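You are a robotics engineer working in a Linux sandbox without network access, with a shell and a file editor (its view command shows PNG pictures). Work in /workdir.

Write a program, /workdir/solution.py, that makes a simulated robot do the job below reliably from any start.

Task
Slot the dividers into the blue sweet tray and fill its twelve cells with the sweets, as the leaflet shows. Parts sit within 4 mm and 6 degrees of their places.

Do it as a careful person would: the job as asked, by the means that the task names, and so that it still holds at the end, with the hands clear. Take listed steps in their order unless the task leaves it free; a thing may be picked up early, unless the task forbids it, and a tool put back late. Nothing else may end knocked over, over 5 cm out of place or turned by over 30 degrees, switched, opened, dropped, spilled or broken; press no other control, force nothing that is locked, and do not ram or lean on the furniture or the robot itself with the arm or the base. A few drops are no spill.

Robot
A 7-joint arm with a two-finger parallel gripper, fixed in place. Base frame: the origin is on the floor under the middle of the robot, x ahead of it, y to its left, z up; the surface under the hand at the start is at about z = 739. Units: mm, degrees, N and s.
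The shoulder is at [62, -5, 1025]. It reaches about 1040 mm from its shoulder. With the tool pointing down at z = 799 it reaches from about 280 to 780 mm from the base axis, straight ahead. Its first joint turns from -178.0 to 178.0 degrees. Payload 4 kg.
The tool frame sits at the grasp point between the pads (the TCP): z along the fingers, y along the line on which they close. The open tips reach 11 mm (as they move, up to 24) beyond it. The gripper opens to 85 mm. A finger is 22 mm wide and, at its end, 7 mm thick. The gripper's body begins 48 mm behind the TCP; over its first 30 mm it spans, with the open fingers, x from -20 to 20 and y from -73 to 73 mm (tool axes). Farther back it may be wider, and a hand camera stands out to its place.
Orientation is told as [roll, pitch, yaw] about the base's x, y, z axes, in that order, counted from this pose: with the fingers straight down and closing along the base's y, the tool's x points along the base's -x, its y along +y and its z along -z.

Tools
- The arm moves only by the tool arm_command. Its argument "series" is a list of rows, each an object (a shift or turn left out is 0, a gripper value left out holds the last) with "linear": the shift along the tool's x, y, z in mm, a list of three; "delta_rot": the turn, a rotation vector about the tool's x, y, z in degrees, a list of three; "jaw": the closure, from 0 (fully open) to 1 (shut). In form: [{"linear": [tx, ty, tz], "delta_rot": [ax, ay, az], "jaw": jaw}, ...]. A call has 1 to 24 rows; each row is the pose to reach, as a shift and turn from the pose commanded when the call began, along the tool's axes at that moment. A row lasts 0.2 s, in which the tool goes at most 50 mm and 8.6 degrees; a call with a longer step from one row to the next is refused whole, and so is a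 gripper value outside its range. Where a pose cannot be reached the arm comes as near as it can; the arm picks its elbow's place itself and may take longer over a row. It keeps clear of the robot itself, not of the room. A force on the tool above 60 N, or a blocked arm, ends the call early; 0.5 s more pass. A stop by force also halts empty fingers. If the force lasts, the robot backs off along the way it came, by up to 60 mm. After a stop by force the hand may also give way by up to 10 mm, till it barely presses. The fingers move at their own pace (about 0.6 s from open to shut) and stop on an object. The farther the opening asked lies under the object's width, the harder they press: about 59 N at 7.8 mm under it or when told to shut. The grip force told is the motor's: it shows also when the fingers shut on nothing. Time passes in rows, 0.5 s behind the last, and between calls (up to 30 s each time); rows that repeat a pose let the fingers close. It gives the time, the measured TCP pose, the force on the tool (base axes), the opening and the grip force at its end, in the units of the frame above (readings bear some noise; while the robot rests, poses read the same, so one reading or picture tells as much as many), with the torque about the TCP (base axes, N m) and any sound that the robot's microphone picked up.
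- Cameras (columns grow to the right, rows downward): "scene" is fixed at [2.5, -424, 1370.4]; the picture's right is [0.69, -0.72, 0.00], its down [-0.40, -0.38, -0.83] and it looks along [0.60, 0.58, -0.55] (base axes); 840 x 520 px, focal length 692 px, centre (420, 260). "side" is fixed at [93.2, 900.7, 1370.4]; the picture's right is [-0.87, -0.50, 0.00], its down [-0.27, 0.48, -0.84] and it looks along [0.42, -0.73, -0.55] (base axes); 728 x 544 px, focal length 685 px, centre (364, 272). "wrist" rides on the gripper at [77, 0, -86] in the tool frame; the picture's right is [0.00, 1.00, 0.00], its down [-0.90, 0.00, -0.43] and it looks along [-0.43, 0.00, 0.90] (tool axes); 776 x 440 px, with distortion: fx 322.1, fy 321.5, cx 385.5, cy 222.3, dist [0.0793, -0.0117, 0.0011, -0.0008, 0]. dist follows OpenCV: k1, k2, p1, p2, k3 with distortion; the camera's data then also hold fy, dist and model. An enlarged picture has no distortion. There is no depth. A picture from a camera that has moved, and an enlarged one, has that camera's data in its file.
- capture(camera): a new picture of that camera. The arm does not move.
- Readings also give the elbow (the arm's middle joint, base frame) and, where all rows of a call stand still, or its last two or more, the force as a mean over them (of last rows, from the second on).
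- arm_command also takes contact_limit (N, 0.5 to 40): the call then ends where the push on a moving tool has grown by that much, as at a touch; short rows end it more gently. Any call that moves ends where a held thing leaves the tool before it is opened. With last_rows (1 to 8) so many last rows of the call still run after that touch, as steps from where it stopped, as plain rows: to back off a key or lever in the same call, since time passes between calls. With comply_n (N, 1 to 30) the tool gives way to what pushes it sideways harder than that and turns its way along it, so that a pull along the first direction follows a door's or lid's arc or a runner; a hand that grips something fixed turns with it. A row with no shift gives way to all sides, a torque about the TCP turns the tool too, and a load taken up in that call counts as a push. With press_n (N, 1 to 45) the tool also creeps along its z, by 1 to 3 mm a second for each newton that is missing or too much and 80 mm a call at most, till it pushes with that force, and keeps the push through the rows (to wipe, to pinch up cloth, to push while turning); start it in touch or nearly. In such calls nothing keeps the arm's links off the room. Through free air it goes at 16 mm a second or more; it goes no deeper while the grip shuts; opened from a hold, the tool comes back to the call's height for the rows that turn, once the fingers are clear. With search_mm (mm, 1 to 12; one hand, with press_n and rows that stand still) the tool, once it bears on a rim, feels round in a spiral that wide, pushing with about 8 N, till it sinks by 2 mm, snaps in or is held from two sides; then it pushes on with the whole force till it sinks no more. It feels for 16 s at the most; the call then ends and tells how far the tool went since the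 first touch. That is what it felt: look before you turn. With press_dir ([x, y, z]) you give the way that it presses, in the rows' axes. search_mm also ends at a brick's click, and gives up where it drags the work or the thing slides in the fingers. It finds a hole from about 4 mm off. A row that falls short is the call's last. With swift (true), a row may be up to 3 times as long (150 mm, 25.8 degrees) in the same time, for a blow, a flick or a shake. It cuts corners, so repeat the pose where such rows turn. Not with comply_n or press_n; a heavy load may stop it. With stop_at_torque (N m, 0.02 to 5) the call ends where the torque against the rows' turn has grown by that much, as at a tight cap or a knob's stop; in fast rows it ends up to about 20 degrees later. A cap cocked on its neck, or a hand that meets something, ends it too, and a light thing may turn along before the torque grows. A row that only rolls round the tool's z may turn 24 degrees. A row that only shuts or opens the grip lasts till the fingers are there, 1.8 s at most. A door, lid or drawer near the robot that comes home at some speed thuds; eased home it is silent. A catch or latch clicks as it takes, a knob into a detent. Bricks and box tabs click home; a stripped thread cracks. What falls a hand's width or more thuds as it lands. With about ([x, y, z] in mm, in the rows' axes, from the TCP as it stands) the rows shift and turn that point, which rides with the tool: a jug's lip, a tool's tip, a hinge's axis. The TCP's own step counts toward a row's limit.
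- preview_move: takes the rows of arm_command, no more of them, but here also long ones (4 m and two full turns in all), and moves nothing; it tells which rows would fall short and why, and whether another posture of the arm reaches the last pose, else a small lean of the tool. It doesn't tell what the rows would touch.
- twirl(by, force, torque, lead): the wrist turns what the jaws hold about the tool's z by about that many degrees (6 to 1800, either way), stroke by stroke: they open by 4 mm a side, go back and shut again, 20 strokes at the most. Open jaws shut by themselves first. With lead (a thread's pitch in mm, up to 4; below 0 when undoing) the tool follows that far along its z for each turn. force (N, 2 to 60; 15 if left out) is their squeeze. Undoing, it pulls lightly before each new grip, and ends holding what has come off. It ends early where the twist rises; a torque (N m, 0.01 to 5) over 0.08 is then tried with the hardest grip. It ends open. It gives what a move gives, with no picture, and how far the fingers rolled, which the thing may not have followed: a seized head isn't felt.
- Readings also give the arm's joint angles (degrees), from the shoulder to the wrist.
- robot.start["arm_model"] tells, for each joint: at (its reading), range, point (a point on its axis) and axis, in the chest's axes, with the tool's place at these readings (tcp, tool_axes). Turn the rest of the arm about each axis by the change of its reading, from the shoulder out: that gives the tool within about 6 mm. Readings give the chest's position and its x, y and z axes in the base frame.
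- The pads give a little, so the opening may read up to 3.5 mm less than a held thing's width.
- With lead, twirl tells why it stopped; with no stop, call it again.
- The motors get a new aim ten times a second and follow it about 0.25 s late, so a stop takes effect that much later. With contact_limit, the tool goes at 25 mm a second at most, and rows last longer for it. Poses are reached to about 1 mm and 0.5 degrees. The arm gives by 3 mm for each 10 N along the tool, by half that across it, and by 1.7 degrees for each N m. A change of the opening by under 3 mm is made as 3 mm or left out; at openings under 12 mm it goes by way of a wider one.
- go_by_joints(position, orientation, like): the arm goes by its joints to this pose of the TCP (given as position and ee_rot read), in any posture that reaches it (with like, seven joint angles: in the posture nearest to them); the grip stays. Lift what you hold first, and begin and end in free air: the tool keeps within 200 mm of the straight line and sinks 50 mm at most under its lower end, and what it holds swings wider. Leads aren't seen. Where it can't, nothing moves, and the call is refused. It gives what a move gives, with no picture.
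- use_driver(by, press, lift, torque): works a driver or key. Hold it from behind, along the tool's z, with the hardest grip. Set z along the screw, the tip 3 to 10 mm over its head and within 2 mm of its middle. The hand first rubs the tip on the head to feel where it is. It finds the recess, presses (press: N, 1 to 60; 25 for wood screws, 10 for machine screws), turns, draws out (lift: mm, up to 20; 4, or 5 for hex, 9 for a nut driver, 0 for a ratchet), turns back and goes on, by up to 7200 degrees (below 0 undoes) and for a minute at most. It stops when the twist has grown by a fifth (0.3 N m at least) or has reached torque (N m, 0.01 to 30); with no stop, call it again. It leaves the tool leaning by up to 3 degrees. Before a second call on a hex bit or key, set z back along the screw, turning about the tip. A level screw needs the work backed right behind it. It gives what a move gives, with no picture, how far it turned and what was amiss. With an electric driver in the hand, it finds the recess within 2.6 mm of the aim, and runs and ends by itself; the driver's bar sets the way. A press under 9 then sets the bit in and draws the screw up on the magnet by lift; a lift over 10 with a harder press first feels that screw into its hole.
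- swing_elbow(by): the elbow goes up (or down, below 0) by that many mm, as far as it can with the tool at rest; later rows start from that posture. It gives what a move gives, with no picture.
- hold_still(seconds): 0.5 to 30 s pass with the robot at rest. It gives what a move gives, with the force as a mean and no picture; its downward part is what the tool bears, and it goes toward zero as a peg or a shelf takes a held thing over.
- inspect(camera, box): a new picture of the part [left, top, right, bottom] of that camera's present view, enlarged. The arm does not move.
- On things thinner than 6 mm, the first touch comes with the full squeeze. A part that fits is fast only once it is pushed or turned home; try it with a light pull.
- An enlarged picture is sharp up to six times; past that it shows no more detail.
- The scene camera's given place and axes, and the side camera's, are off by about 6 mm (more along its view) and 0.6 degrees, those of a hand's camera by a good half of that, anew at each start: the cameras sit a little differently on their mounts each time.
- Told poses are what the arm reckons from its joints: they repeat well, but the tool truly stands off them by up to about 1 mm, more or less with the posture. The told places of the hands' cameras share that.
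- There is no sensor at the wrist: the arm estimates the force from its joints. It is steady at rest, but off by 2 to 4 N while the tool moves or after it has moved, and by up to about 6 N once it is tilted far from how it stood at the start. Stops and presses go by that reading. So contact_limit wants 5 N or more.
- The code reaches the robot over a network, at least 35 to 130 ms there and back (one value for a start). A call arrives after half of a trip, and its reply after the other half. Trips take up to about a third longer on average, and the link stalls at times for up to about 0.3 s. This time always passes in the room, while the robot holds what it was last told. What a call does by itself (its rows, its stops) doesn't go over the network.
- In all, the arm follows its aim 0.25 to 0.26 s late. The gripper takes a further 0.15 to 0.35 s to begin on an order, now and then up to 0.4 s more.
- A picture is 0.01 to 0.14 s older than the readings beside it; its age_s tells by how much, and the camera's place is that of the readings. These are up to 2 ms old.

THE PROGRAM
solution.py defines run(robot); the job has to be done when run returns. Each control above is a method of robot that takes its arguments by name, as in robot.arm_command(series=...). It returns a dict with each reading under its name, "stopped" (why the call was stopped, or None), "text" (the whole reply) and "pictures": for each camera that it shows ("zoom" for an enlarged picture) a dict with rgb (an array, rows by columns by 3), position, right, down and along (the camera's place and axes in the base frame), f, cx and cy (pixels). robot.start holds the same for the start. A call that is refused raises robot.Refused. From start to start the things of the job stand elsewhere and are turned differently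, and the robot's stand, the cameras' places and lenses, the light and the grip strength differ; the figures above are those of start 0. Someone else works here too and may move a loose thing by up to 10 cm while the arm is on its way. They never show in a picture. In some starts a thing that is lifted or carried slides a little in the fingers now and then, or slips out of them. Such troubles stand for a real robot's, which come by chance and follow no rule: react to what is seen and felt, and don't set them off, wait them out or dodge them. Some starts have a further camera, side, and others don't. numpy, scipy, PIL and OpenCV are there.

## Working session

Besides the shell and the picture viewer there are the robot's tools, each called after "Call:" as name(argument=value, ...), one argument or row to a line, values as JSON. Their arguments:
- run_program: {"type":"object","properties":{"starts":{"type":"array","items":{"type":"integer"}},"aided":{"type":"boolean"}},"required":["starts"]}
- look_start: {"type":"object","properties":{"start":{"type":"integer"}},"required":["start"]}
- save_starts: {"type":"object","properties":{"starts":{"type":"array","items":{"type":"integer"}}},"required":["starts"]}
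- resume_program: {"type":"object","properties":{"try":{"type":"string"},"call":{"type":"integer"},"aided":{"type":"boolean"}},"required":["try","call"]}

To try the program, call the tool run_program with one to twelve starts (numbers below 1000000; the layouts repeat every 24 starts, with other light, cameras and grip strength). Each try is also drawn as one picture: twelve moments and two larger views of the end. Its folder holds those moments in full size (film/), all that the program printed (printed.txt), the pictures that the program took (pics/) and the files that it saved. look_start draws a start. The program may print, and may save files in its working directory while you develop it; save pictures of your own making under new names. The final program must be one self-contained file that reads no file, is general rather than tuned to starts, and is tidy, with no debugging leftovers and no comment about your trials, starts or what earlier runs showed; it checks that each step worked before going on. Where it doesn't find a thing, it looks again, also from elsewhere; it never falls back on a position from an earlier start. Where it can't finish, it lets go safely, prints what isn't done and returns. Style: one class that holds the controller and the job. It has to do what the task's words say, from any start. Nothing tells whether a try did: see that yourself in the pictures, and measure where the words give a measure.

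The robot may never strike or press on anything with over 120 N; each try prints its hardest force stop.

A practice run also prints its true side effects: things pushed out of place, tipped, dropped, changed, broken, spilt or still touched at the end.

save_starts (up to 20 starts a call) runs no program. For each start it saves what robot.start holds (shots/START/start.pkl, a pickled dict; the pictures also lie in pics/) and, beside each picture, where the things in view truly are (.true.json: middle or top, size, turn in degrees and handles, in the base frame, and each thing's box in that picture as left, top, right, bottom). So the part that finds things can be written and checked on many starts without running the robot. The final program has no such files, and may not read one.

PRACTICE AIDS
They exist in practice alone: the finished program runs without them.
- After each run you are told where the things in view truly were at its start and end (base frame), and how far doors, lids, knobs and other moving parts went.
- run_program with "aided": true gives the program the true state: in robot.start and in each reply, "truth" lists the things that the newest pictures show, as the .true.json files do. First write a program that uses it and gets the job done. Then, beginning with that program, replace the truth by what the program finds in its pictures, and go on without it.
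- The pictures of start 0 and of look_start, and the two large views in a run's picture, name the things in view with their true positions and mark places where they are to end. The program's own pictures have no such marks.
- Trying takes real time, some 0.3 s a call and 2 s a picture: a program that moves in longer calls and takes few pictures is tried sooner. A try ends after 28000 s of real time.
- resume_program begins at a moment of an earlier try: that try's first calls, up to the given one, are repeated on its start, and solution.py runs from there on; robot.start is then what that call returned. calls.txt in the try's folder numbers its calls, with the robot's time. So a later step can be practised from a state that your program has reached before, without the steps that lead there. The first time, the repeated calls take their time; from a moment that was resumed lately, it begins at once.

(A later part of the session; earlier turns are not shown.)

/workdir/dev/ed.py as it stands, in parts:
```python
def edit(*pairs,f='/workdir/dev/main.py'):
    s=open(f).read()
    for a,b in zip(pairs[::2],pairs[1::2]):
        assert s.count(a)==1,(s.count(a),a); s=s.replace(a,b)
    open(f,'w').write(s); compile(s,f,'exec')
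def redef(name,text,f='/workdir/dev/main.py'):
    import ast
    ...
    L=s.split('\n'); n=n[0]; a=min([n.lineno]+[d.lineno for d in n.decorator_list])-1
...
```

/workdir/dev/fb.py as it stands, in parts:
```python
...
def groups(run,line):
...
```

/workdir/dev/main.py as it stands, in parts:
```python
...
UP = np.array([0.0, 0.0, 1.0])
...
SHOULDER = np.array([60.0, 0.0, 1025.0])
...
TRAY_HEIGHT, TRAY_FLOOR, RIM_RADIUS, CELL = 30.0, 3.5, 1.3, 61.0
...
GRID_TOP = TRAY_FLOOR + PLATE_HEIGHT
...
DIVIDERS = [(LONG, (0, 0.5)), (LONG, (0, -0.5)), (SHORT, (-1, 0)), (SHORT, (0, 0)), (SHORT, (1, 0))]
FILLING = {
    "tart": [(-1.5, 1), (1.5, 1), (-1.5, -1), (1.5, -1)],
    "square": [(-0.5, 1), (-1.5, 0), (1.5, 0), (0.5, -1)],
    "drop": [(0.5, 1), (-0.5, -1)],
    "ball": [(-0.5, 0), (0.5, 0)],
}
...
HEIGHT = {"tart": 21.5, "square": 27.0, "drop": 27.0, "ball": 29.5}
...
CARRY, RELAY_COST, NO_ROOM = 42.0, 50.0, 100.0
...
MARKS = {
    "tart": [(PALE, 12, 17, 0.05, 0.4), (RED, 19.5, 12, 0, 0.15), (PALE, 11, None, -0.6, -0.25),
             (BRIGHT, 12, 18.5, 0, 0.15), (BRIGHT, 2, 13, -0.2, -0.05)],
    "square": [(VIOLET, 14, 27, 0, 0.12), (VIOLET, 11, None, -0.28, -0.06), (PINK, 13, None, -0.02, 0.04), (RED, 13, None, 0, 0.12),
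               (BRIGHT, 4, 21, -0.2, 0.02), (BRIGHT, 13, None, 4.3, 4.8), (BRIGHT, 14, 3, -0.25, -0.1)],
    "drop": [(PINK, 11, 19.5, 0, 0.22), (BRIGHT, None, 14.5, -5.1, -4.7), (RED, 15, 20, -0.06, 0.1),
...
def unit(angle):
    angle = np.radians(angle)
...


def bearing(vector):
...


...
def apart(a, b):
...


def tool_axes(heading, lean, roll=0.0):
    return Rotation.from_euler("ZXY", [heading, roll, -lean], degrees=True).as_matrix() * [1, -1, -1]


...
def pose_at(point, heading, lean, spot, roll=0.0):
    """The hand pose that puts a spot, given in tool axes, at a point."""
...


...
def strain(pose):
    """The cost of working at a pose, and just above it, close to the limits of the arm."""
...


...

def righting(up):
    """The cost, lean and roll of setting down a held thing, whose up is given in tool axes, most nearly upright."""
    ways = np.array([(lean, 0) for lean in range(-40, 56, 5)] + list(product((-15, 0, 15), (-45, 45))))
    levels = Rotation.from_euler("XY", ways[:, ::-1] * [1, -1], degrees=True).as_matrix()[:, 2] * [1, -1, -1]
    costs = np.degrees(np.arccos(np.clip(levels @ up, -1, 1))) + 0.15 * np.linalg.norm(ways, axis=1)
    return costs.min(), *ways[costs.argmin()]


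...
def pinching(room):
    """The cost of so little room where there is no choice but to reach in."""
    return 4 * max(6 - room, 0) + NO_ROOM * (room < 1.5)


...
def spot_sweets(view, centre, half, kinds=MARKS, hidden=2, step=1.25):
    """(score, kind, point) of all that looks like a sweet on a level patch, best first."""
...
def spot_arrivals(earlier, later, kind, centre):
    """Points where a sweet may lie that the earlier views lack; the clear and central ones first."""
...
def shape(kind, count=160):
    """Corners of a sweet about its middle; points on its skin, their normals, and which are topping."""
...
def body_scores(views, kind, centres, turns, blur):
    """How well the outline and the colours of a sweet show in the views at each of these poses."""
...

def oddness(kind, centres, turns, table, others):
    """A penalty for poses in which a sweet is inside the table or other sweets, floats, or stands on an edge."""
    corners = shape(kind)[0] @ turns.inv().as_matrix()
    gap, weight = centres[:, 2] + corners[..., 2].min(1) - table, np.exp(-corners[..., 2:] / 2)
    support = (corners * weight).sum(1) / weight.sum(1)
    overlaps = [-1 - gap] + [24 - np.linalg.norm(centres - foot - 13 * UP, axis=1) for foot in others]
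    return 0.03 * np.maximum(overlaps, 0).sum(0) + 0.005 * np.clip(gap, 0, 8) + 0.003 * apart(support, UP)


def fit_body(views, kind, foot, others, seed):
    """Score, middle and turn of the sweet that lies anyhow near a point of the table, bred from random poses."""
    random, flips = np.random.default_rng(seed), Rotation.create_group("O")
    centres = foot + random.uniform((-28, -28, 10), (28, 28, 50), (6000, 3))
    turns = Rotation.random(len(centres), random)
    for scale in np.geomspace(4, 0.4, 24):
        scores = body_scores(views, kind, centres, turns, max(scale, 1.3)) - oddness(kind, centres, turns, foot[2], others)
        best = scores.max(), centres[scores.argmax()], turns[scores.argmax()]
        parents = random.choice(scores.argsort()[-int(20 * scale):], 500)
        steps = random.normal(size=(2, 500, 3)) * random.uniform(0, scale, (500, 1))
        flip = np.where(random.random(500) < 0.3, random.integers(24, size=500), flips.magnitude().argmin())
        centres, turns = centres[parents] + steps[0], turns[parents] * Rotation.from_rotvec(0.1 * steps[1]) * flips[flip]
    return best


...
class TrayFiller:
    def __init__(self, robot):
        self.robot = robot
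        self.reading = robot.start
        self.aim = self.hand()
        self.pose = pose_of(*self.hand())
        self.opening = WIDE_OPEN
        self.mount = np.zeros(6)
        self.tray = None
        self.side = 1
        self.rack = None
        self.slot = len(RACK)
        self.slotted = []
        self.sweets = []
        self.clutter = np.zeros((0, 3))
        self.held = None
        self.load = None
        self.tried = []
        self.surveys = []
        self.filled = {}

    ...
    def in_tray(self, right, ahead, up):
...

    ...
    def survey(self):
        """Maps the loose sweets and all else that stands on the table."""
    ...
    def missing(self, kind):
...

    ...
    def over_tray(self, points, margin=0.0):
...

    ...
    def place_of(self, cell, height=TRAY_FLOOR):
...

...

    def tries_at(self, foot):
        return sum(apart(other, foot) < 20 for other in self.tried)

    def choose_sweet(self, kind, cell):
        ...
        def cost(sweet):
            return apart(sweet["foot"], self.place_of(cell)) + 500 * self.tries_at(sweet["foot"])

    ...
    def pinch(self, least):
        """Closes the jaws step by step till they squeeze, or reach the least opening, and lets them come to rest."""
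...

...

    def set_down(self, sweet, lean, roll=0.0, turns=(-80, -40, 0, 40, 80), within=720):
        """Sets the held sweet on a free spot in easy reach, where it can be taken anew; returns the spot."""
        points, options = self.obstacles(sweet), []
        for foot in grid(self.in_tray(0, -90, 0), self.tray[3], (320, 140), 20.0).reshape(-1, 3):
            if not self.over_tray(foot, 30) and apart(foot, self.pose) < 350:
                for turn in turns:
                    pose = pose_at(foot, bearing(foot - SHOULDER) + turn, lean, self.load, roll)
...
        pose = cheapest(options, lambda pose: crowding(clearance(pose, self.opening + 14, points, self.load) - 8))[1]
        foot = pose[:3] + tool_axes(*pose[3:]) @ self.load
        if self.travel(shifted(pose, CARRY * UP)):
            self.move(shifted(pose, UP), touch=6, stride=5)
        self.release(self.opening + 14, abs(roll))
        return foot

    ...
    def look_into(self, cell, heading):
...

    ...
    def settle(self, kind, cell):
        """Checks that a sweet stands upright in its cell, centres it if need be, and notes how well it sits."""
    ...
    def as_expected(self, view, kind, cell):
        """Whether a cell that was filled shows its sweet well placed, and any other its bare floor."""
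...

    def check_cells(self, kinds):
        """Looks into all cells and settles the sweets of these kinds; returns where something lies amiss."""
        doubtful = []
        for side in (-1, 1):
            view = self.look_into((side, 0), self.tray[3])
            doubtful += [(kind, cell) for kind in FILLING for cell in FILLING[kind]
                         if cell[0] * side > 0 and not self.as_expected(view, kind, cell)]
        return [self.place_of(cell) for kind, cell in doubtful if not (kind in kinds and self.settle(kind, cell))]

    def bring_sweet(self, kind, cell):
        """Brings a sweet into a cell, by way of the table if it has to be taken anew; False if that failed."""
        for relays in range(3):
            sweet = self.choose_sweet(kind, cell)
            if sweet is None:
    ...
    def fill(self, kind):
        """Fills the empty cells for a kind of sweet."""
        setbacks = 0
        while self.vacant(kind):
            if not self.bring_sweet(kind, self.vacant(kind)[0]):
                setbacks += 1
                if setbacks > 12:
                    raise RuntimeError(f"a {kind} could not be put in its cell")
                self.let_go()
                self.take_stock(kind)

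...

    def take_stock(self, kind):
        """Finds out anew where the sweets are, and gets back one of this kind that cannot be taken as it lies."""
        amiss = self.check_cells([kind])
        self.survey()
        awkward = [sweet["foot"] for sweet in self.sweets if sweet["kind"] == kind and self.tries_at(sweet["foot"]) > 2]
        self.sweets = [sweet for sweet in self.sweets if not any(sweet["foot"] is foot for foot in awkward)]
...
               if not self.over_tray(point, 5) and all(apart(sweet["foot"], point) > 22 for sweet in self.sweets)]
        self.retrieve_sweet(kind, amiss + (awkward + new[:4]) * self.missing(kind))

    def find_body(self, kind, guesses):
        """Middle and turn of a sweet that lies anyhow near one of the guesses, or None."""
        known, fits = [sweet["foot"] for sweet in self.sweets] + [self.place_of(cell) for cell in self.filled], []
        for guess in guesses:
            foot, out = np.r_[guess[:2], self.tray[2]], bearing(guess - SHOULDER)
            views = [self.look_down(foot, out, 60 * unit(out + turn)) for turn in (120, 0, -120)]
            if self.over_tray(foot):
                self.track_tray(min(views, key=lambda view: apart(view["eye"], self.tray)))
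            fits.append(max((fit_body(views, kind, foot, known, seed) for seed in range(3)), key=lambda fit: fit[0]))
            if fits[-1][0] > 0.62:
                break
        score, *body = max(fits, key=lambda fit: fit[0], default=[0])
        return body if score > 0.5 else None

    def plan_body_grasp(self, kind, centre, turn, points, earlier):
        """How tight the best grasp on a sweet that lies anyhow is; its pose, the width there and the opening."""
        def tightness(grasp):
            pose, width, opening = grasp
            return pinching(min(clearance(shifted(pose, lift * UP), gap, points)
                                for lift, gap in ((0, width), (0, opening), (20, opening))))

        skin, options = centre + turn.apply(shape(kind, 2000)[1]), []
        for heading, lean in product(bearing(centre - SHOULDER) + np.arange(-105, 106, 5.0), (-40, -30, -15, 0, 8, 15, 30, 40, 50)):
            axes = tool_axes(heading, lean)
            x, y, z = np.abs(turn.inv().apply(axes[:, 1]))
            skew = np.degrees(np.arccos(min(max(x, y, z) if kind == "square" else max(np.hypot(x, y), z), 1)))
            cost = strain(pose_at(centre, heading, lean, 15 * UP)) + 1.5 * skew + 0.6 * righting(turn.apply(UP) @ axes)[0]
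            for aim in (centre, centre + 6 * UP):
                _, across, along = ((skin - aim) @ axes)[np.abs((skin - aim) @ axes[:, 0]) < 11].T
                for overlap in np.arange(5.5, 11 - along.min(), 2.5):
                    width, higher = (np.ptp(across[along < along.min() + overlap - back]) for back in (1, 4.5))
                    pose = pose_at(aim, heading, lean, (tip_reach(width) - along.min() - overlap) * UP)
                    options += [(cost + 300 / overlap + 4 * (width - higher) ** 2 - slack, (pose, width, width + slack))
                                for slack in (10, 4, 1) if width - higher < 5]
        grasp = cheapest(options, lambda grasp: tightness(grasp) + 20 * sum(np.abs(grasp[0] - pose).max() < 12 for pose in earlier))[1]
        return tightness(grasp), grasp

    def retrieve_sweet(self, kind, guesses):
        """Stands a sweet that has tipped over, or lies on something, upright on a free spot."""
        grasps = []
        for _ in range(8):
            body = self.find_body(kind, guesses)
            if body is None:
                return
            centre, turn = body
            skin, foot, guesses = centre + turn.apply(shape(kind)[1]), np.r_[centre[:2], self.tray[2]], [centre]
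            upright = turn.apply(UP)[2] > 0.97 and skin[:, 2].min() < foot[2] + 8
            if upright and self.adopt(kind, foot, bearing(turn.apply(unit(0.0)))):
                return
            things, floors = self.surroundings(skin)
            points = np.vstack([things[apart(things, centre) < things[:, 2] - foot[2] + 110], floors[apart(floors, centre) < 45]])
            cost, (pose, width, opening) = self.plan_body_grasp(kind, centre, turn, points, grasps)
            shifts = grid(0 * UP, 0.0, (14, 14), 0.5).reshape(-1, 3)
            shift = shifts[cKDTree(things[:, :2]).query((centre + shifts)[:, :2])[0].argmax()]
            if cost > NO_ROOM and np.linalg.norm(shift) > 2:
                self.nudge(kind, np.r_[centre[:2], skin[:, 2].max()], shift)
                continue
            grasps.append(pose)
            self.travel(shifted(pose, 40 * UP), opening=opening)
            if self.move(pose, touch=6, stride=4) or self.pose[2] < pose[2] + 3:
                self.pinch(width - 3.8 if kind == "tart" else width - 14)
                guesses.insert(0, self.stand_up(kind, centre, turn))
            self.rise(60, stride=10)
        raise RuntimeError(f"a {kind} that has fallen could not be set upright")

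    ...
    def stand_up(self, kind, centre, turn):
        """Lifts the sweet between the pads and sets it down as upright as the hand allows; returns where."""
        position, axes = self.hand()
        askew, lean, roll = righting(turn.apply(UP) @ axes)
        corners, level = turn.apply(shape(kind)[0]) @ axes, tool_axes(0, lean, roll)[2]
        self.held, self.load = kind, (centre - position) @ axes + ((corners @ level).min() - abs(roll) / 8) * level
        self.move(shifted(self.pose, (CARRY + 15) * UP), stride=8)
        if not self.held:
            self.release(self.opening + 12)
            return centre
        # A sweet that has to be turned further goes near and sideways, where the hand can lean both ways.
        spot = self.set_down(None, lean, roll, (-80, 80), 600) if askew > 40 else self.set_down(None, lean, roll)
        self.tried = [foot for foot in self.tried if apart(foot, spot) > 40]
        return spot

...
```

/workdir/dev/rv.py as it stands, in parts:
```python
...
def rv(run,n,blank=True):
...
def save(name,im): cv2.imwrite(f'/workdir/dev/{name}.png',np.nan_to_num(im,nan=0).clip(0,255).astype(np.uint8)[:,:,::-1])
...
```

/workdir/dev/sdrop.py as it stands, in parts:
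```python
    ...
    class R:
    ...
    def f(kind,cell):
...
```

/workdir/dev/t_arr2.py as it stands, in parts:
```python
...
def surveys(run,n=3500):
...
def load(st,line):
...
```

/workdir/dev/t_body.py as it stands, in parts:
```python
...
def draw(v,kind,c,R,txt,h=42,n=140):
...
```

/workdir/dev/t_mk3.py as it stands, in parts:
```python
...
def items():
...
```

View /workdir/dev/a.png

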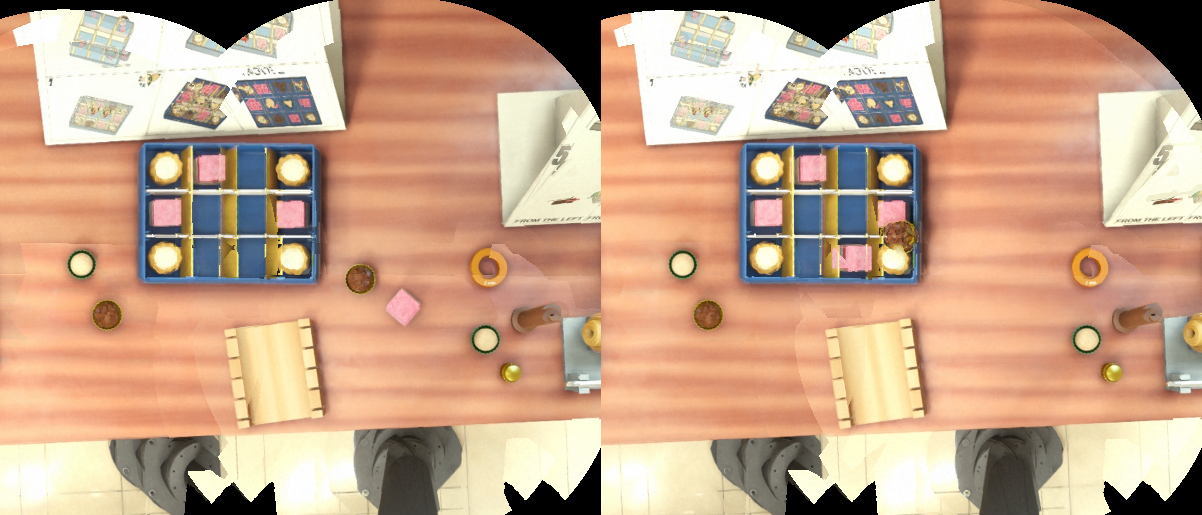

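```bash
cd /workdir; cat > /tmp/t.py <<'EOF'
import sys; sys.path.insert(0,'/workdir/dev')
from t_arr2 import *
for st in (226,227,231,232,233):
    run=f'037_start{st}'; S=surveys(run); L=open(f'/workdir/runs/{run}/log.txt').readlines()
    first=[k for k in S if S[k][0] is None][-1]; A=[rv(run,n)[0] for n in S[first][2]]; n=0
    for line,(kind,_,ns,sw) in S.items():
        if kind is None or 'retrieve_sweet '+kind+' ()' in L[line] or (n:=n+1)>5: continue
        V=[rv(run,n) for n in ns]; tray=V[0][1]['tray']; M=np.array([unit(tray[3]-90),unit(tray[3]),UP])
        P=(spot_arrivals(A,[v[0] for v in V],kind,tray[:3]+15*UP-60*M[1])-tray[:3])@M.T
        cells=np.array([c for k in FILLING for c in FILLING[k]])*CELL
        P=[('c' if apart(cells,p).min()<14 else '')+str(p[:2].astype(int)) for p in P if apart(sw,p).min()>22]
        sp=[]
        for k in (ns[0]-5,ns[0]-4,ns[0]-3,ns[0]-2):
            try: v=rv(run,k)[0]
            except Exception: continue
            sp+=[(round(s,2),((p-tray[:3])@M.T)[:2].astype(int).tolist()) for s,_,p in spot_sweets(v,tray[:3]+(GRID_TOP+20)*UP,150,{kind:MARKS[kind]})[:2]]
        b=next((re.search(r'at (\[.*?\])',l) for l in L[line:] if '< find_body' in l),None)
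        print(st,line,kind,b and b[1],*P[:7],sp)
EOF
OMP_NUM_THREADS=1 python /tmp/t.py
```

```text
226 660 tart [-181.2  -60.3   21.8] c[88 64] c[-86  61] [-183  -62] [-76 208] [  0 -37] [-386  -28] [-242  200] []
226 1443 drop [103.6   7.2  45.3] c[100   8] [ 66 -74] [64 70] [-141  -42] [-56  59] [-65 -62] [-140   10] [(1.15, [103, 6])]
227 512 tart [147.1   4.7  22.2] c[-88  64] [144   5] [ 62 -31] [-61 -31] [-144  -37] [ -1 149] [333 -34] []
227 878 tart [-58.2 -41.   43.2] c[-87  64] c[89 63] c[-88 -61] [  2 -65] [ 58 -36] [-161 -133] [ -13 -244] [(1.16, [-59, -40]), (1.16, [-58, -40])]
227 1533 drop None [-58  53] [ 62 -47] [-61 -63] [ 3 69] [-60  12] [65 57] [-144  -37] []
227 1711 drop None c[31 63] [ 63 -50] [-58  53] [-62 -56] [  5 -61] [-59 -10] [-141  -30] []
227 1896 ball None c[ 88 -62] c[-88 -61] c[-87  65] c[89 63] [-144  -37] [ 105 -332] [-368  -26] [(0.42, [-33, 49]), (0.29, [-20, 47])]
231 851 tart [-111.7 -164.1   21.9] c[89 67] c[-86  69] [-109 -162] [  0 -39] [-25 154] [-378  -39] [-180  147] []
231 1109 square [-84.1  48.9  44.4] c[ 88 -62] c[-89 -59] c[90 61] [-85  46] [-17 170] [-57 158] [ 33 167] []
231 1370 square [174.7 -38.5  16.9] c[-89 -59] c[ 88 -62] c[-87  64] c[88 62] c[-35  56] [172 -38] c[-96   2] []
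231 1816 drop None [103 -27] [-64 -64] [-56  63] [-2 52] [65 61] [-64  14] [141  87] [(1.18, [106, -27])]
231 2004 drop None [101 -26] c[39 61] [ 9 63] [-65 -67] [-56  63] [-64  14] [141  87] [(1.21, [106, -27])]
232 532 tart [194.1 -87.3  22.1] c[-89  68] [191 -92] [ 61 -38] [  0 -39] [ 1 40] [-277  -79] [-174   22] []
232 877 tart [ 254.  -185.5   13.5] c[86 69] c[-89  68] [ 249 -184] [167 122] [151 -29] [143 252] [-276  -84] []
232 1147 tart [-127.4 -198.5   13.8] c[-91 -62] c[86 69] c[-89  66] [-124 -194] [ -66 -294] [-208 -184] [ 61 -38] []
232 1525 square [99.2 -3.9 22.7] c[-89 -61] c[88 61] c[ 90 -63] c[92 -3] c[-88  61] [-332 -350] [-402  -10] []
232 2094 drop [88.  11.3 40.7] [73 12] [ 59 -66] [-57  56] [-62 -51] [141  42] [-2 51] [141 -13] [(0.27, [78, 14]), (1.21, [86, 12])]
233 371 tart [-204.    -8.8   20.9] [-207   -2] [-92 130] [ 112 -118] [-56 -62] [ -2 -36] [-59 -61] [-61 -61] []
233 872 tart [  85.3 -116.9   13.8] c[-90 -64] c[90 67] c[-88  70] [  82 -114] [  1 -62] [ 62 -69] [ 62 -20] []
233 1516 drop [180.  -13.1  15.3] [191  -8] [66 60] [ 64 -46] [-64 -60] [-59  58] [ 0 73] [-64   6] []
233 1972 ball None c[-87 -60] c[ 94 -63] c[89 63] c[-88  67] [-113   17] [470 -18] [481 -62] [(1.22, [-114, 10]), (0.33, [-83, -1])]
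233 2126 ball None c[-89 -60] c[ 94 -63] c[89 63] c[-88  67] [-104   20] [484 -60] [353 -48] [(1.23, [-114, 10])]
```

```bash
cd /workdir; sed -n 515,600p runs/037_start228/log.txt | grep -v "fit_body" | cut -c1-150 | grep -v "track_tray" | head -60; sed -n 713,722p runs/037_start228/log.txt | cut -c1-150; python dev/fb.py 037 228:524 228:569 228:713 >/dev/null
```

```text
    #242 capture wrist
   < find_body ([724.6   8.1 766.5] R150/-173) at [96.7 69.  18.4]
   < plan_body_grasp (17.7 ([720.1   7.7 798.6   5.7   8.    0. ] 36.1 37.1))
   #243 arm 18 t 428.7 [720.2   7.6 839. ] F [-0.7 -0.2 -1.3] op 36.8 0.1 j [-3 52 -7 62  6 56  1] 
   #244 arm 12 t 431.7 [720.3   8.9 798.8] F [0.1 0.6 1. ] op 36.8 0 j [-2 55 -6 64  6 51  1] 
    #245 arm 1 t 432.9 [720.    6.9 798.6] F [ 0.1 -1.1  0.1] op 32.8 0 j [-3 55 -7 65  6 51  1] 
    #246 hol 0 t 436.0 [720.2   7.2 798.7] F [ 0.  -1.2 -0.2] op 32.8 0 j [-3 55 -7 64  6 51  1] 
   < pinch None
   > stand_up tart [724.6   8.1 766.5] R150/-173
    #247 arm 9 t 438.4 [720.    7.2 855.9] F [-1.4 -0.8 -1.4] op 32.8 0.2 j [-3 51 -7 62  5 58  2] 
    > set_down None -40 0 (-80 80) 600
     #248 arm 20 t 443.5 [ 598.6 -173.8  838.2] F [ 0.6 -2.3  0.9] op 32.8 0.1 j [-36  60  -2  59 -32  83 -49] 
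     #249 arm 10 t 446.2 [ 598.6 -172.3  800.2] F [-1.1 -1.7  4.3] op 32.8 0.1 j [-36  63  -2  60 -32  80 -47] STOP stopped in row 10: the force on th
     #250 arm 1 t 447.4 [ 598.6 -172.3  800.2] F [-0.8 -1.9  3.3] op 46.8 0 j [-36  63  -2  60 -32  80 -47] 
     #251 arm 4 t 448.8 [ 599.3 -172.9  821.7] F [-0.8 -2.6 -0.3] op 46.8 0.1 j [-36  61  -2  59 -32  82 -49] 
    < set_down [ 601.1 -151.8  748.2]
   < stand_up [ 601.1 -151.8  748.2]
   #252 arm 3 t 450.0 [ 598.9 -172.   831.3] F [-0.5 -2.2  1.2] op 46.8 0.1 j [-36  61  -2  59 -32  82 -49] 
   > find_body tart ([ 601.1 -151.8  748.2] [724.6   8.1 766.5])
    #253 arm 24 t 455.5 [ 552.8 -133.4  849. ] F [ 0.5 -1.3 -0.3] op 85.2 0 j [-36  38 -24  97   9  40  44] 
    #254 arm 6 t 457.3 [ 548.8 -129.8  850.8] F [ 0.4 -1.6 -0.5] op 85.2 0.1 j [-43  39 -30  97   8  40  57] 
    #255 capture wrist
    #256 arm 15 t 461.1 [ 592.2 -149.1  860.7] F [-0.7 -1.2 -0.9] op 85.2 0 j [-17  39  -3  85   2  49  -1] 
    #257 capture wrist
    #258 arm 7 t 463.3 [ 507.9 -179.4  850.4] F [ 0.2 -0.1 -0.9] op 85.2 0.1 j [-27  29  -5 111   1  24   5] 
    #259 capture wrist
    #260 arm 22 t 477.0 [641.4  58.2 849.8] F [-0.5  0.3 -0.8] op 85.2 0 j [ -3  40 -16  90  20  36 -21] 
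    #261 capture wrist
    #262 arm 7 t 479.2 [715.6   8.2 860.4] F [-0.8 -0.4 -0.2] op 85.2 0.1 j [ -7  54 -18  57  16  65  -9] 
    #263 capture wrist
    #264 arm 15 t 483.2 [666.6 -60.7 842.8] F [ 0.8 -0.9  1.2] op 85.2 0 j [-36  48 -37  90  18  30  29] 
    #265 capture wrist
   < find_body ([724.    8.8 766.3] R152/-163) at [96.2 68.5 18.1]
   < plan_body_grasp (146.8 ([721.    7.7 778.   20.8  15.    0. ] 43.5 53.5))
   > nudge tart [724.    8.8 783.7] [-7.5  5.   0. ]
    #266 arm 10 t 515.9 [723.7   8.2 823.1] F [-1.9 -1.3 -1.2] op 16.4 0.1 j [ -9  63 -30  47  28  74  43] 
    #267 arm 5 t 517.5 [724.    9.  809.6] F [-1.5 -1.  -0.1] op 16.4 0 j [ -9  64 -30  48  28  72  42] 
    #268 arm 7 t 519.5 [723.9   9.  804.2] F [-1.1 -1.3 -0.1] op 16.4 0.2 j [ -9  64 -30  48  28  72  42] 
    #269 arm 9 t 521.9 [716.7  13.7 805.2] F [-0.5 -2.4 -1.1] op 16.4 0 j [ -9  63 -30  51  28  70  41] 
    #270 arm 3 t 523.1 [716.7  13.6 822.5] F [-0.4 -0.9  0.7] op 16.4 0 j [ -9  62 -30  50  27  72  42] 
   < nudge None
   > find_body tart ([724.    8.8 766.3])
    #271 arm 14 t 526.5 [641.1  59.6 850.4] F [ 0.4 -1.5 -0.4] op 85.2 0.1 j [ -3  40 -15  90  20  36 -22] 
    #272 capture wrist
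    #273 arm 7 t 528.7 [715.1   9.4 860.9] F [-2.9 -1.3 -1.3] op 85.2 0.1 j [ -6  54 -18  57  16  65  -9] 
    #274 capture wrist
    #275 arm 19 t 533.5 [665.4 -60.8 843.2] F [-1.2 -1.4 -1. ] op 85.2 0 j [-34  47 -33  90  14  30  33] 
    #276 capture wrist
   < find_body ([723.9   8.6 766.3] R152/-163) at [96.4 68.5 18.1]
   < plan_body_grasp (147.3 ([721.    7.5 778.   20.7  15.    0. ] 43.4 53.4))
   > nudge tart [723.9   8.6 783.8] [-7.5  5.   0. ]
    #277 arm 10 t 566.1 [723.7   8.4 822.7] F [ 0.8  0.1 -0.9] op 16.0 0.1 j [ -8  63 -26  47  24  74  44] 
    #278 arm 5 t 567.7 [724.5   8.7 810. ] F [ 0.5 -0.3  0.5] op 16.0 0 j [ -8  64 -26  47  25  72  44] 
    #279 arm 7 t 569.7 [724.    8.7 804.5] F [ 0.1 -1.2 -0.7] op 16.0 0 j [ -8  64 -26  48  25  72  44] 
    #280 arm 9 t 572.1 [716.7  13.6 804.4] F [ 0.1 -4.  -0.5] op 16.0 0 j [ -8  63 -26  51  24  69  43] 
    #281 arm 3 t 573.3 [716.8  13.4 823.1] F [ 1.1 -1.  -0.7] op 16.0 0.1 j [ -8  61 -26  50  24  71  43] 
   < find_body ([724.1   8.4 766.3] R151/-169) at [96.6 68.8 18.1]
   < plan_body_grasp (17.8 ([719.2  12.4 795.7 -39.3  15.    0. ] 36.9 40.9))
   #332 arm 24 t 817.7 [719.3  12.2 835.3] F [ 0.6 -0.9 -2.4] op 41.2 0 j [ 12  51  14  68   0  49 -43] 
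   #333 arm 12 t 820.7 [719.3  12.3 796.8] F [-1.  -0.2  0.7] op 41.2 0.9 j [ 12  54  14  70   0  45 -44] 
    #334 arm 1 t 822.6 [718.5  12.5 795.9] F [0.5 0.5 0. ] op 36.8 0.1 j [ 12  54  14  70   0  45 -44] 
    #335 arm 1 t 824.0 [718.9  12.5 796.5] F [-0.9  0.   2.1] op 32.8 0 j [ 12  54  14  70   0  45 -44] STOP stopped in row 1: the held thing left the
    #336 arm 1 t 824.8 [718.8  12.5 796.6] F [-1.2 -0.5 -0.7] op 32.8 0.1 j [ 12  54  14  70   0  45 -44] 
    #337 hol 0 t 827.9 [718.9  12.5 797. ] F [-1.6 -0.8 -0.5] op 32.8 0.4 j [ 12  54  14  70   0  45 -44] 
   < pinch None
   > stand_up tart [724.1   8.4 766.3] R151/-169
```

View /workdir/dev/a.png

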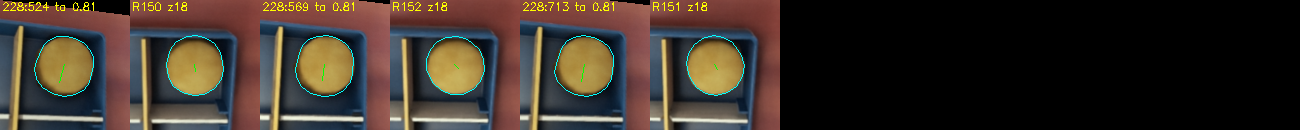

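```bash
cd /workdir; cat dev/t_fb.py; cat dev/fb.py | head -20
```

```text
from fb import *
from multiprocessing import Pool
def one(a):
    st,line=a.split(':'); run=f'{sys.argv[1]}_start{st}'; kind,G=groups(run,int(line)); caps,F=max(G,key=lambda g:max(g[1])[0]) if max(G[-1][1])[0]>0.55 else G[0]; f=max(F)
    V=[rv(run,n)[0] for n in caps]; z=rv(run,caps[0])[1]['tray'][2]
    S=[fit_body(V,kind,np.r_[f[1]+9,f[2]-9,z],[],q) for q in range(3)]; s,m,R=max(S,key=lambda f:f[0])
    return f"{a} {kind[:2]} {[round(float(x[0]),2) for x in S]} R{np.degrees(np.arccos(R.apply(UP)[2])):.0f} z{m[2]-z:.0f}"
print(' | '.join(Pool(2).map(one,sys.argv[2:])))
"""fb.py RUN start:line ... shows the 3 views and logged best fit of the find_body that ended at that line"""
from rv import *
from t_body import draw
import re
def groups(run,line):
    L=open(f'/workdir/runs/{run}/log.txt').read().split('\n')[:line]; i=max(k for k,l in enumerate(L) if '> find_body' in l); kind=L[i].split()[2]; G=[]; caps=[]
    for l in L[i:]:
        m=re.search(r'#(\d+) capture',l)
        if m: caps.append(int(m[1]))
        if '< fit_body' in l:
            if caps: G.append((caps[:3],[])); caps=[]
            G[-1][1].append([float(x) for x in re.findall(r'-?\d+\.?\d*(?:e-?\d+)?',l)])
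    return kind,G
if __name__=='__main__':
    ims=[]
    for a in sys.argv[2:]:
        st,line=a.split(':'); run=f'{sys.argv[1]}_start{st}'; kind,G=groups(run,int(line)); caps,F=max(G,key=lambda g:max(g[1])[0]) if max(G[-1][1])[0]>0.55 else G[0]; f=max(F)
        R=Rotation.from_rotvec(f[6:9]) if len(f)>8 else Rotation.from_euler('ZY',[f[5],f[4]],degrees=True)
        ims+=[draw(rv(run,n)[0],kind,np.array(f[1:4]),R,f'{a} {kind[:2]} {f[0]:.2f}' if n==caps[0] else f'R{f[4]:.0f} z{f[3]-rv(run,n)[1]["tray"][2]:.0f}',48,130) for n in caps[:2]]
    ims+=[ims[0]*0]*(-len(ims)%10); save('a',np.vstack([np.hstack(ims[i:i+10]) for i in range(0,len(ims),10)]))
```

```bash
cd /workdir/dev; cat > /tmp/t.py <<'EOF'
import sys; sys.path.insert(0,'/workdir/dev')
from fb import *
run='037_start228'; kind,G=groups(run,524); caps,F=G[0]; f=max(F)
V=[rv(run,n)[0] for n in caps]; z=rv(run,caps[0])[1]['tray'][2]
rng=np.random.default_rng(0); ims=[]
for tilt in (150,160,170,180):
    C=np.array(f[1:4])+rng.uniform((-5,-5,-8),(5,5,6),(4000,3)); R=Rotation.from_euler('ZY',[[f[5],tilt]]*len(C),degrees=True)
    s=body_scores(V,kind,C,R,1.3); o=oddness(kind,C,R,z,[]); i=(s-o).argmax(); print(tilt,s[i],o[i],C[i]-[0,0,z])
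    if tilt in(150,180): ims.append(np.hstack([draw(v,kind,C[i],R[i],str(tilt),36,300) for v in V]))
save('a',np.vstack(ims))
EOF
python /tmp/t.py
```

```text
150 0.8133727566256477 0.03408014040900979 [724.13   8.18  19.06]
160 0.8236161448738865 0.039506463937790365 [723.7    8.37  16.77]
170 0.8117282633056414 0.053946023674384044 [723.27   8.06  17.8 ]
180 0.8122317436382267 0.04000000000000004 [723.13   8.27  19.75]
```

View /workdir/dev/a.png

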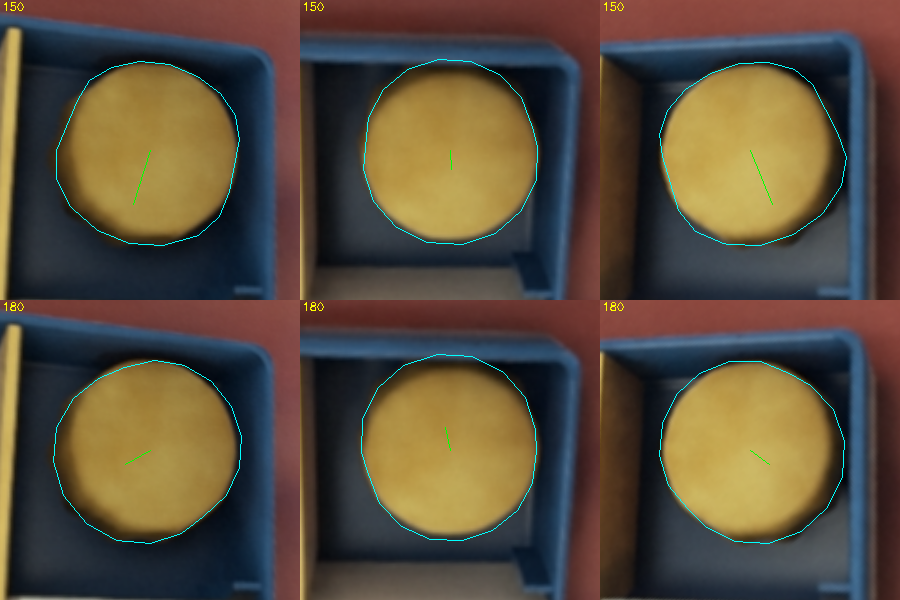

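```bash
cd /workdir/dev; cat > /tmp/e3.py <<'EOF'
import sys; sys.path.insert(0,'/workdir/dev')
from ed import *
edit('''    return 4 * max(6 - room, 0) + NO_ROOM * (room < 1.5)''','''    return 4 * max(6 - room, 0) + NO_ROOM * (room < 1.5) + 40 * max(-room, 0)''',
'''def oddness(kind, centres, turns, table, others):
    """A penalty for poses in which a sweet is inside the table or other sweets, floats, or stands on an edge."""''',
'''def oddness(kind, centres, turns, floor, others):
    """A penalty for poses in which a sweet is inside the floor or other sweets, floats, or stands on an edge."""''',
'.min(1) - table, np.exp','.min(1) - floor, np.exp',
'0.005 * np.clip(gap, 0, 8) + 0.003 * apart(support, UP)','0.012 * np.clip(gap, 0, 6) + 0.006 * apart(support, UP)',
'''near a point of the table, bred''','''near a point of the floor, bred''',
'''            foot, out = np.r_[guess[:2], self.tray[2]], bearing(guess - SHOULDER)
''','''            foot = np.r_[guess[:2], self.tray[2] + TRAY_FLOOR * self.over_tray(guess)]
            out = bearing(guess - SHOULDER)
            self.searched.append(guess)
''',
'''return body if score > 0.5 else None''','''return body if score > 0.52 else None''',
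'''        self.tried = []
''','''        self.tried = []
        self.searched = []
''',
# roll as last resort for squares
'''def righting(up):
    """The cost, lean and roll of setting down a held thing, whose up is given in tool axes, most nearly upright."""
    ways = np.array([(lean, 0) for lean in range(-40, 56, 5)] + list(product((-15, 0, 15), (-45, 45))))
''','''def righting(kind, up):
    """The cost, lean and roll of setting down a held sweet, whose up is given in tool axes, most nearly upright."""
    rolls = () if kind == "square" else (-45, 45)
    ways = np.array([*product(range(-40, 56, 5), [0]), *product((-15, 0, 15), rolls)])
''',
'0.6 * righting(turn','0.6 * righting(kind, turn',
'''        askew, lean, roll = righting(turn.apply(UP) @ axes)
''','''        up = turn.apply(UP) @ axes
        askew, lean, roll = righting(kind, up)
''',
'''        # A sweet that has to be turned further goes near and sideways, where the hand can lean both ways.
        spot = self.set_down(None, lean, roll, (-80, 80), 600) if askew > 40 else self.set_down(None, lean, roll)
''','''        if askew < 40:
            spot = self.set_down(None, lean, roll)
        else:  # It may need another turn, so its top has to point sideways, where the hand leans farthest.
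            spot = self.set_down(None, lean, roll, (0,) if abs(up[1]) > 0.7 else (-80, 80), (480, 620))
''',
'''turns=(-80, -40, 0, 40, 80), within=720):''','''turns=(-80, -40, 0, 40, 80), handy=(0, 720)):''',
'''                for turn in turns:
                    pose = pose_at(foot, bearing(foot - SHOULDER) + turn, lean, self.load, roll)
                    options.append((strain(pose) + 0.3 * max(apart(foot, SHOULDER) - within, 0) + 0.04 * apart(foot, self.pose), pose))
''','''                reach = apart(foot, SHOULDER)
                cost = 0.3 * abs(reach - np.clip(reach, *handy)) + 0.04 * apart(foot, self.pose)
                poses = [pose_at(foot, bearing(foot - SHOULDER) + turn, lean, self.load, roll) for turn in turns]
                options += [(cost + strain(pose), pose) for pose in poses]
''',
'''self.pinch(width - 3.8 if kind == "tart" else width - 14)''','''self.pinch(width - (3 + min(len(grasps), 3) if kind == "tart" else 14))''')
redef('check_cells','''
    def check_cells(self, kinds):
        """Looks into all cells and settles the sweets of these kinds; returns where something lies amiss."""
        doubtful, perched = [], []
        for side in (-1, 1):
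            view = self.look_into((side, 0), self.tray[3])
            doubtful += [(kind, cell) for kind in FILLING for cell in FILLING[kind]
                         if cell[0] * side > 0 and not self.as_expected(view, kind, cell)]
            spots = spot_sweets(view, self.place_of((side, 0), GRID_TOP + 20), 110, {kind: MARKS[kind] for kind in kinds})
            perched += [point for score, _, point in spots if score > 0.6 and self.over_tray(point)
                        and all(apart(self.place_of(cell), point) > 20 for cell in self.filled)]
        return perched + [self.place_of(cell) for kind, cell in doubtful if not (kind in kinds and self.settle(kind, cell))]
''')
redef('take_stock','''
    def take_stock(self, kind):
        """Finds out anew where the sweets are, and gets back one of this kind that cannot be taken as it lies."""
        guesses = self.check_cells([kind])
        self.survey()
        awkward = [sweet["foot"] for sweet in self.sweets if sweet["kind"] == kind and visits(self.tried, sweet["foot"]) > 2]
        self.sweets = [sweet for sweet in self.sweets if not visits(awkward, sweet["foot"])]
        if self.missing(kind):
            known = [sweet["foot"] for sweet in self.sweets] + [self.place_of(cell) for cell in self.filled]
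            new = [point for point in spot_arrivals(self.surveys[0], self.surveys[-1], kind, self.in_tray(0, -60, 15))
                   if not visits(known, point)]
            new.sort(key=lambda point: visits(self.searched, point) + 0.5 * self.over_tray(point, 5))
            guesses += awkward + new[:4]
        self.retrieve_sweet(kind, guesses)
''')
redef('tries_at','')
s=open('/workdir/dev/main.py').read()
s=s.replace('self.tries_at(','visits(self.tried, ')
s=s.replace('''def tool_axes(heading''','''def visits(places, point):
    """How many of the places lie near a point."""
    return sum(apart(place, point) < 20 for place in places)


def tool_axes(heading''',1)
open('/workdir/dev/main.py','w').write(s)
EOF
python /tmp/e3.py; grep -n "tries_at\|righting" main.py; export OMP_NUM_THREADS=1; time python t_fb.py 037 228:524 228:569 228:713 232:547 232:617 232:681 232:1542 232:2537 233:1531 233:1566 231:1126 231:1417 226:1460 227:895 229:545 230:1619; grep -n "< find_body (" ../runs/035_start225/log.txt | awk -F: '$1>2050' | head -2 | cut -c1-150
```

```text
192:def righting(kind, up):
1623:            cost = strain(pose_at(centre, heading, lean, 15 * UP)) + 1.5 * skew + 0.6 * righting(kind, turn.apply(UP) @ axes)[0]
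1678:        askew, lean, roll = righting(kind, up)
228:524 ta [0.77, 0.77, 0.77] R134 z21 | 228:569 ta [0.77, 0.77, 0.77] R131 z21 | 228:713 ta [0.77, 0.77, 0.78] R132 z21 | 232:547 ta [0.73, 0.73, 0.73] R97 z22 | 232:617 ta [0.67, 0.67, 0.67] R92 z22 | 232:681 ta [0.7, 0.7, 0.7] R94 z22 | 232:1542 sq [0.69, 0.72, 0.72] R91 z22 | 232:2537 ba [0.79, 0.79, 0.79] R175 z16 | 233:1531 dr [0.77, 0.77, 0.77] R167 z15 | 233:1566 dr [0.69, 0.69, 0.69] R142 z15 | 231:1126 sq [0.69, 0.68, 0.69] R0 z44 | 231:1417 sq [0.72, 0.72, 0.71] R180 z14 | 226:1460 dr [0.7, 0.69, 0.7] R0 z45 | 227:895 ta [0.6, 0.6, 0.59] R0 z43 | 229:545 ta [0.65, 0.65, 0.65] R94 z21 | 230:1619 ba [0.67, 0.68, 0.68] R71 z20
2379:   < find_body ([745.8 246.4 778.9] R127/25) at [91.  75.5 35.6]
2430:   < find_body ([747.1 246.3 778. ] R133/23) at [91.4 76.2 34.7]
real	0m49.243s
user	1m18.965s
sys	0m15.166s
```

```bash
cd /workdir/dev; cat > /tmp/t.py <<'EOF'
import sys; sys.path.insert(0,'/workdir/dev')
from fb import *
import main
from multiprocessing import Pool
o=main.oddness
def odd(w):
    def f(kind,centres,turns,floor,others):
        c=shape(kind)[0]@turns.inv().as_matrix(); return o(kind,centres,turns,floor,others)+w*(-c[...,2].min(1)-HEIGHT[kind]/2)
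    return f
def one(a):
    w,a=a; main.oddness=odd(w)
    st,line=a.split(':'); run=f'037_start{st}'; kind,G=groups(run,int(line)); caps,F=max(G,key=lambda g:max(g[1])[0]); f=max(F)
    V=[rv(run,n)[0] for n in caps]; z=rv(run,caps[0])[1]['tray'][2]
    S=[fit_body(V,kind,np.r_[f[1]+9,f[2]-9,z+3.5*(st=='228')],[],q) for q in range(2)]; s,m,R=max(S,key=lambda f:f[0])
    return f"{w} {a} {s:.2f} R{np.degrees(np.arccos(R.apply(UP)[2])):.0f}/{bearing(R.apply(UP)):.0f} z{m[2]-z:.0f}"
print('\n'.join(Pool(2).map(one,[(w,a) for a in '228:524 228:713 232:547 229:545 233:386'.split() for w in (0,0.004)])))
EOF
OMP_NUM_THREADS=1 python /tmp/t.py; python fb.py 037 232:547 229:545 233:386 232:617 232:681
```

```text
0 228:524 0.75 R127/-62 z25
0.004 228:524 0.77 R180/-10 z17
0 228:713 0.77 R180/84 z17
0.004 228:713 0.78 R180/93 z17
0 232:547 0.73 R97/40 z22
0.004 232:547 0.70 R79/-141 z21
0 229:545 0.65 R94/113 z21
0.004 229:545 0.60 R93/113 z22
0 233:386 0.72 R82/-177 z21
0.004 233:386 0.68 R82/-177 z21
```

View /workdir/dev/a.png

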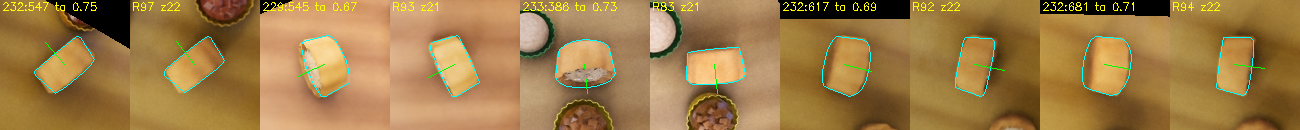

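```bash
cd /workdir/dev; python - <<'EOF'
from ed import *
redef('oddness','''
def oddness(kind, centres, turns, floor, others):
    """A penalty for poses in which a sweet is inside the floor or other sweets, floats, or stands on an edge."""
    corners = shape(kind)[0] @ turns.inv().as_matrix()
    stance, weight = -corners[..., 2].min(1), np.exp(-corners[..., 2:] / 2)
    gap, support = centres[:, 2] - stance - floor, (corners * weight).sum(1) / weight.sum(1)
    overlaps = [-1 - gap] + [24 - np.linalg.norm(centres - foot - 13 * UP, axis=1) for foot in others]
    return (0.03 * np.maximum(overlaps, 0).sum(0) + 0.012 * np.clip(gap, 0, 6)
            + 0.006 * apart(support, UP) + 0.004 * (stance - 16))
''')
EOF
cat > res.py <<'EOF'
import sys; sys.path.insert(0,'/workdir/dev')
RUN,VIEW,FILLED,KIND='037_start228',242,[(-1.5,1)],'tart'
def body(j):
    from dbg import np,pickle,DIVIDERS,unit,say
    import re
    d=pickle.load(open(f'/workdir/runs/{RUN}/v{VIEW}.pkl','rb')); j.mount,j.tray=d['mount'],d['tray']
    l=[l for l in open(f'/workdir/runs/{RUN}/log.txt') if '< fit_divider (' in l][-1]; x=[float(q) for q in re.findall(r'-?\d+\.?\d*',l)]
    j.side=1 if (x[3]-j.tray[3]+180)%360>180 else -1; h=x[3]-90*j.side; j.rack=np.r_[x[:3]+58*unit(h),h]
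    j.slot=0; j.slotted=list(DIVIDERS); j.filled={c:0 for c in FILLED}
    j.survey(); j.take_stock(KIND)
def run(robot):
    import dbg; dbg.LIMIT=1200; dbg.go(robot,body,True)
EOF
cp res.py ../solution.py; sed -n 241,244p ../runs/037_start228/calls.txt
```

```text
241 389.6 s arm_command
242 389.7 s capture
243 394.4 s arm_command
244 394.5 s capture
```

Call:
resume_program(
  try="037_start228",
  call=242,
  aided=true,
)

```text
start 228: the program ran to its end; ended at 542 s after 80 calls; force stops 0; side effects: none; picture: runs/038_start228/film.png
truly, at the start (base frame, mm): blue sweet tray middle [655.0, 106.0, 763.0], turned -92.0 degrees; long divider middle [501.0, 113.0, 767.0], turned -93.0 degrees; long divider middle [530.0, 112.0, 767.0], turned -93.0 degrees; short divider middle [414.0, 117.0, 767.0], turned -93.0 degrees; short divider middle [443.0, 116.0, 767.0], turned -93.0 degrees; short divider middle [472.0, 114.0, 767.0], turned -93.0 degrees; coconut tart middle [822.0, 384.0, 759.0], turned -150.0 degrees; coconut drop middle [685.0, 317.0, 762.0], turned 64.0 degrees; pink coconut square middle [422.0, 336.0, 762.0], turned 95.0 degrees; coconut tart middle [794.0, 280.0, 759.0], turned 159.0 degrees; pink coconut square middle [522.0, 315.0, 762.0], turned 121.0 degrees; tamarind ball middle [594.0, 319.0, 763.0], turned -87.0 degrees; tamarind ball middle [410.0, -158.0, 763.0], turned -23.0 degrees; pink coconut square middle [624.0, -71.0, 762.0], turned 66.0 degrees; coconut tart middle [409.0, -69.0, 759.0], turned -151.0 degrees; pink coconut square middle [495.0, -225.0, 762.0], turned 89.0 degrees
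truly, at the end (base frame, mm): blue sweet tray middle [659.0, 107.0, 763.0], turned -92.0 degrees; long divider middle [628.0, 108.0, 766.0], turned -92.0 degrees; long divider middle [689.0, 106.0, 766.0], turned -92.0 degrees; short divider middle [657.0, 46.0, 766.0], turned 178.0 degrees; short divider middle [658.0, 107.0, 766.0], turned 178.0 degrees; short divider middle [660.0, 168.0, 766.0], turned 177.0 degrees; coconut tart middle [822.0, 384.0, 759.0], turned -150.0 degrees; coconut drop middle [685.0, 317.0, 762.0], turned 64.0 degrees; pink coconut square middle [422.0, 336.0, 762.0], turned 95.0 degrees; coconut tart middle [722.0, 197.0, 763.0], turned -177.0 degrees; pink coconut square middle [522.0, 315.0, 762.0], turned 121.0 degrees; tamarind ball middle [594.0, 319.0, 763.0], turned -87.0 degrees; tamarind ball middle [410.0, -158.0, 763.0], turned -23.0 degrees; pink coconut square middle [625.0, -69.0, 762.0], turned 67.0 degrees; coconut tart middle [409.0, -69.0, 759.0], turned -151.0 degrees; pink coconut square middle [495.0, -225.0, 762.0], turned 89.0 degrees
real 183 cpu 82
```

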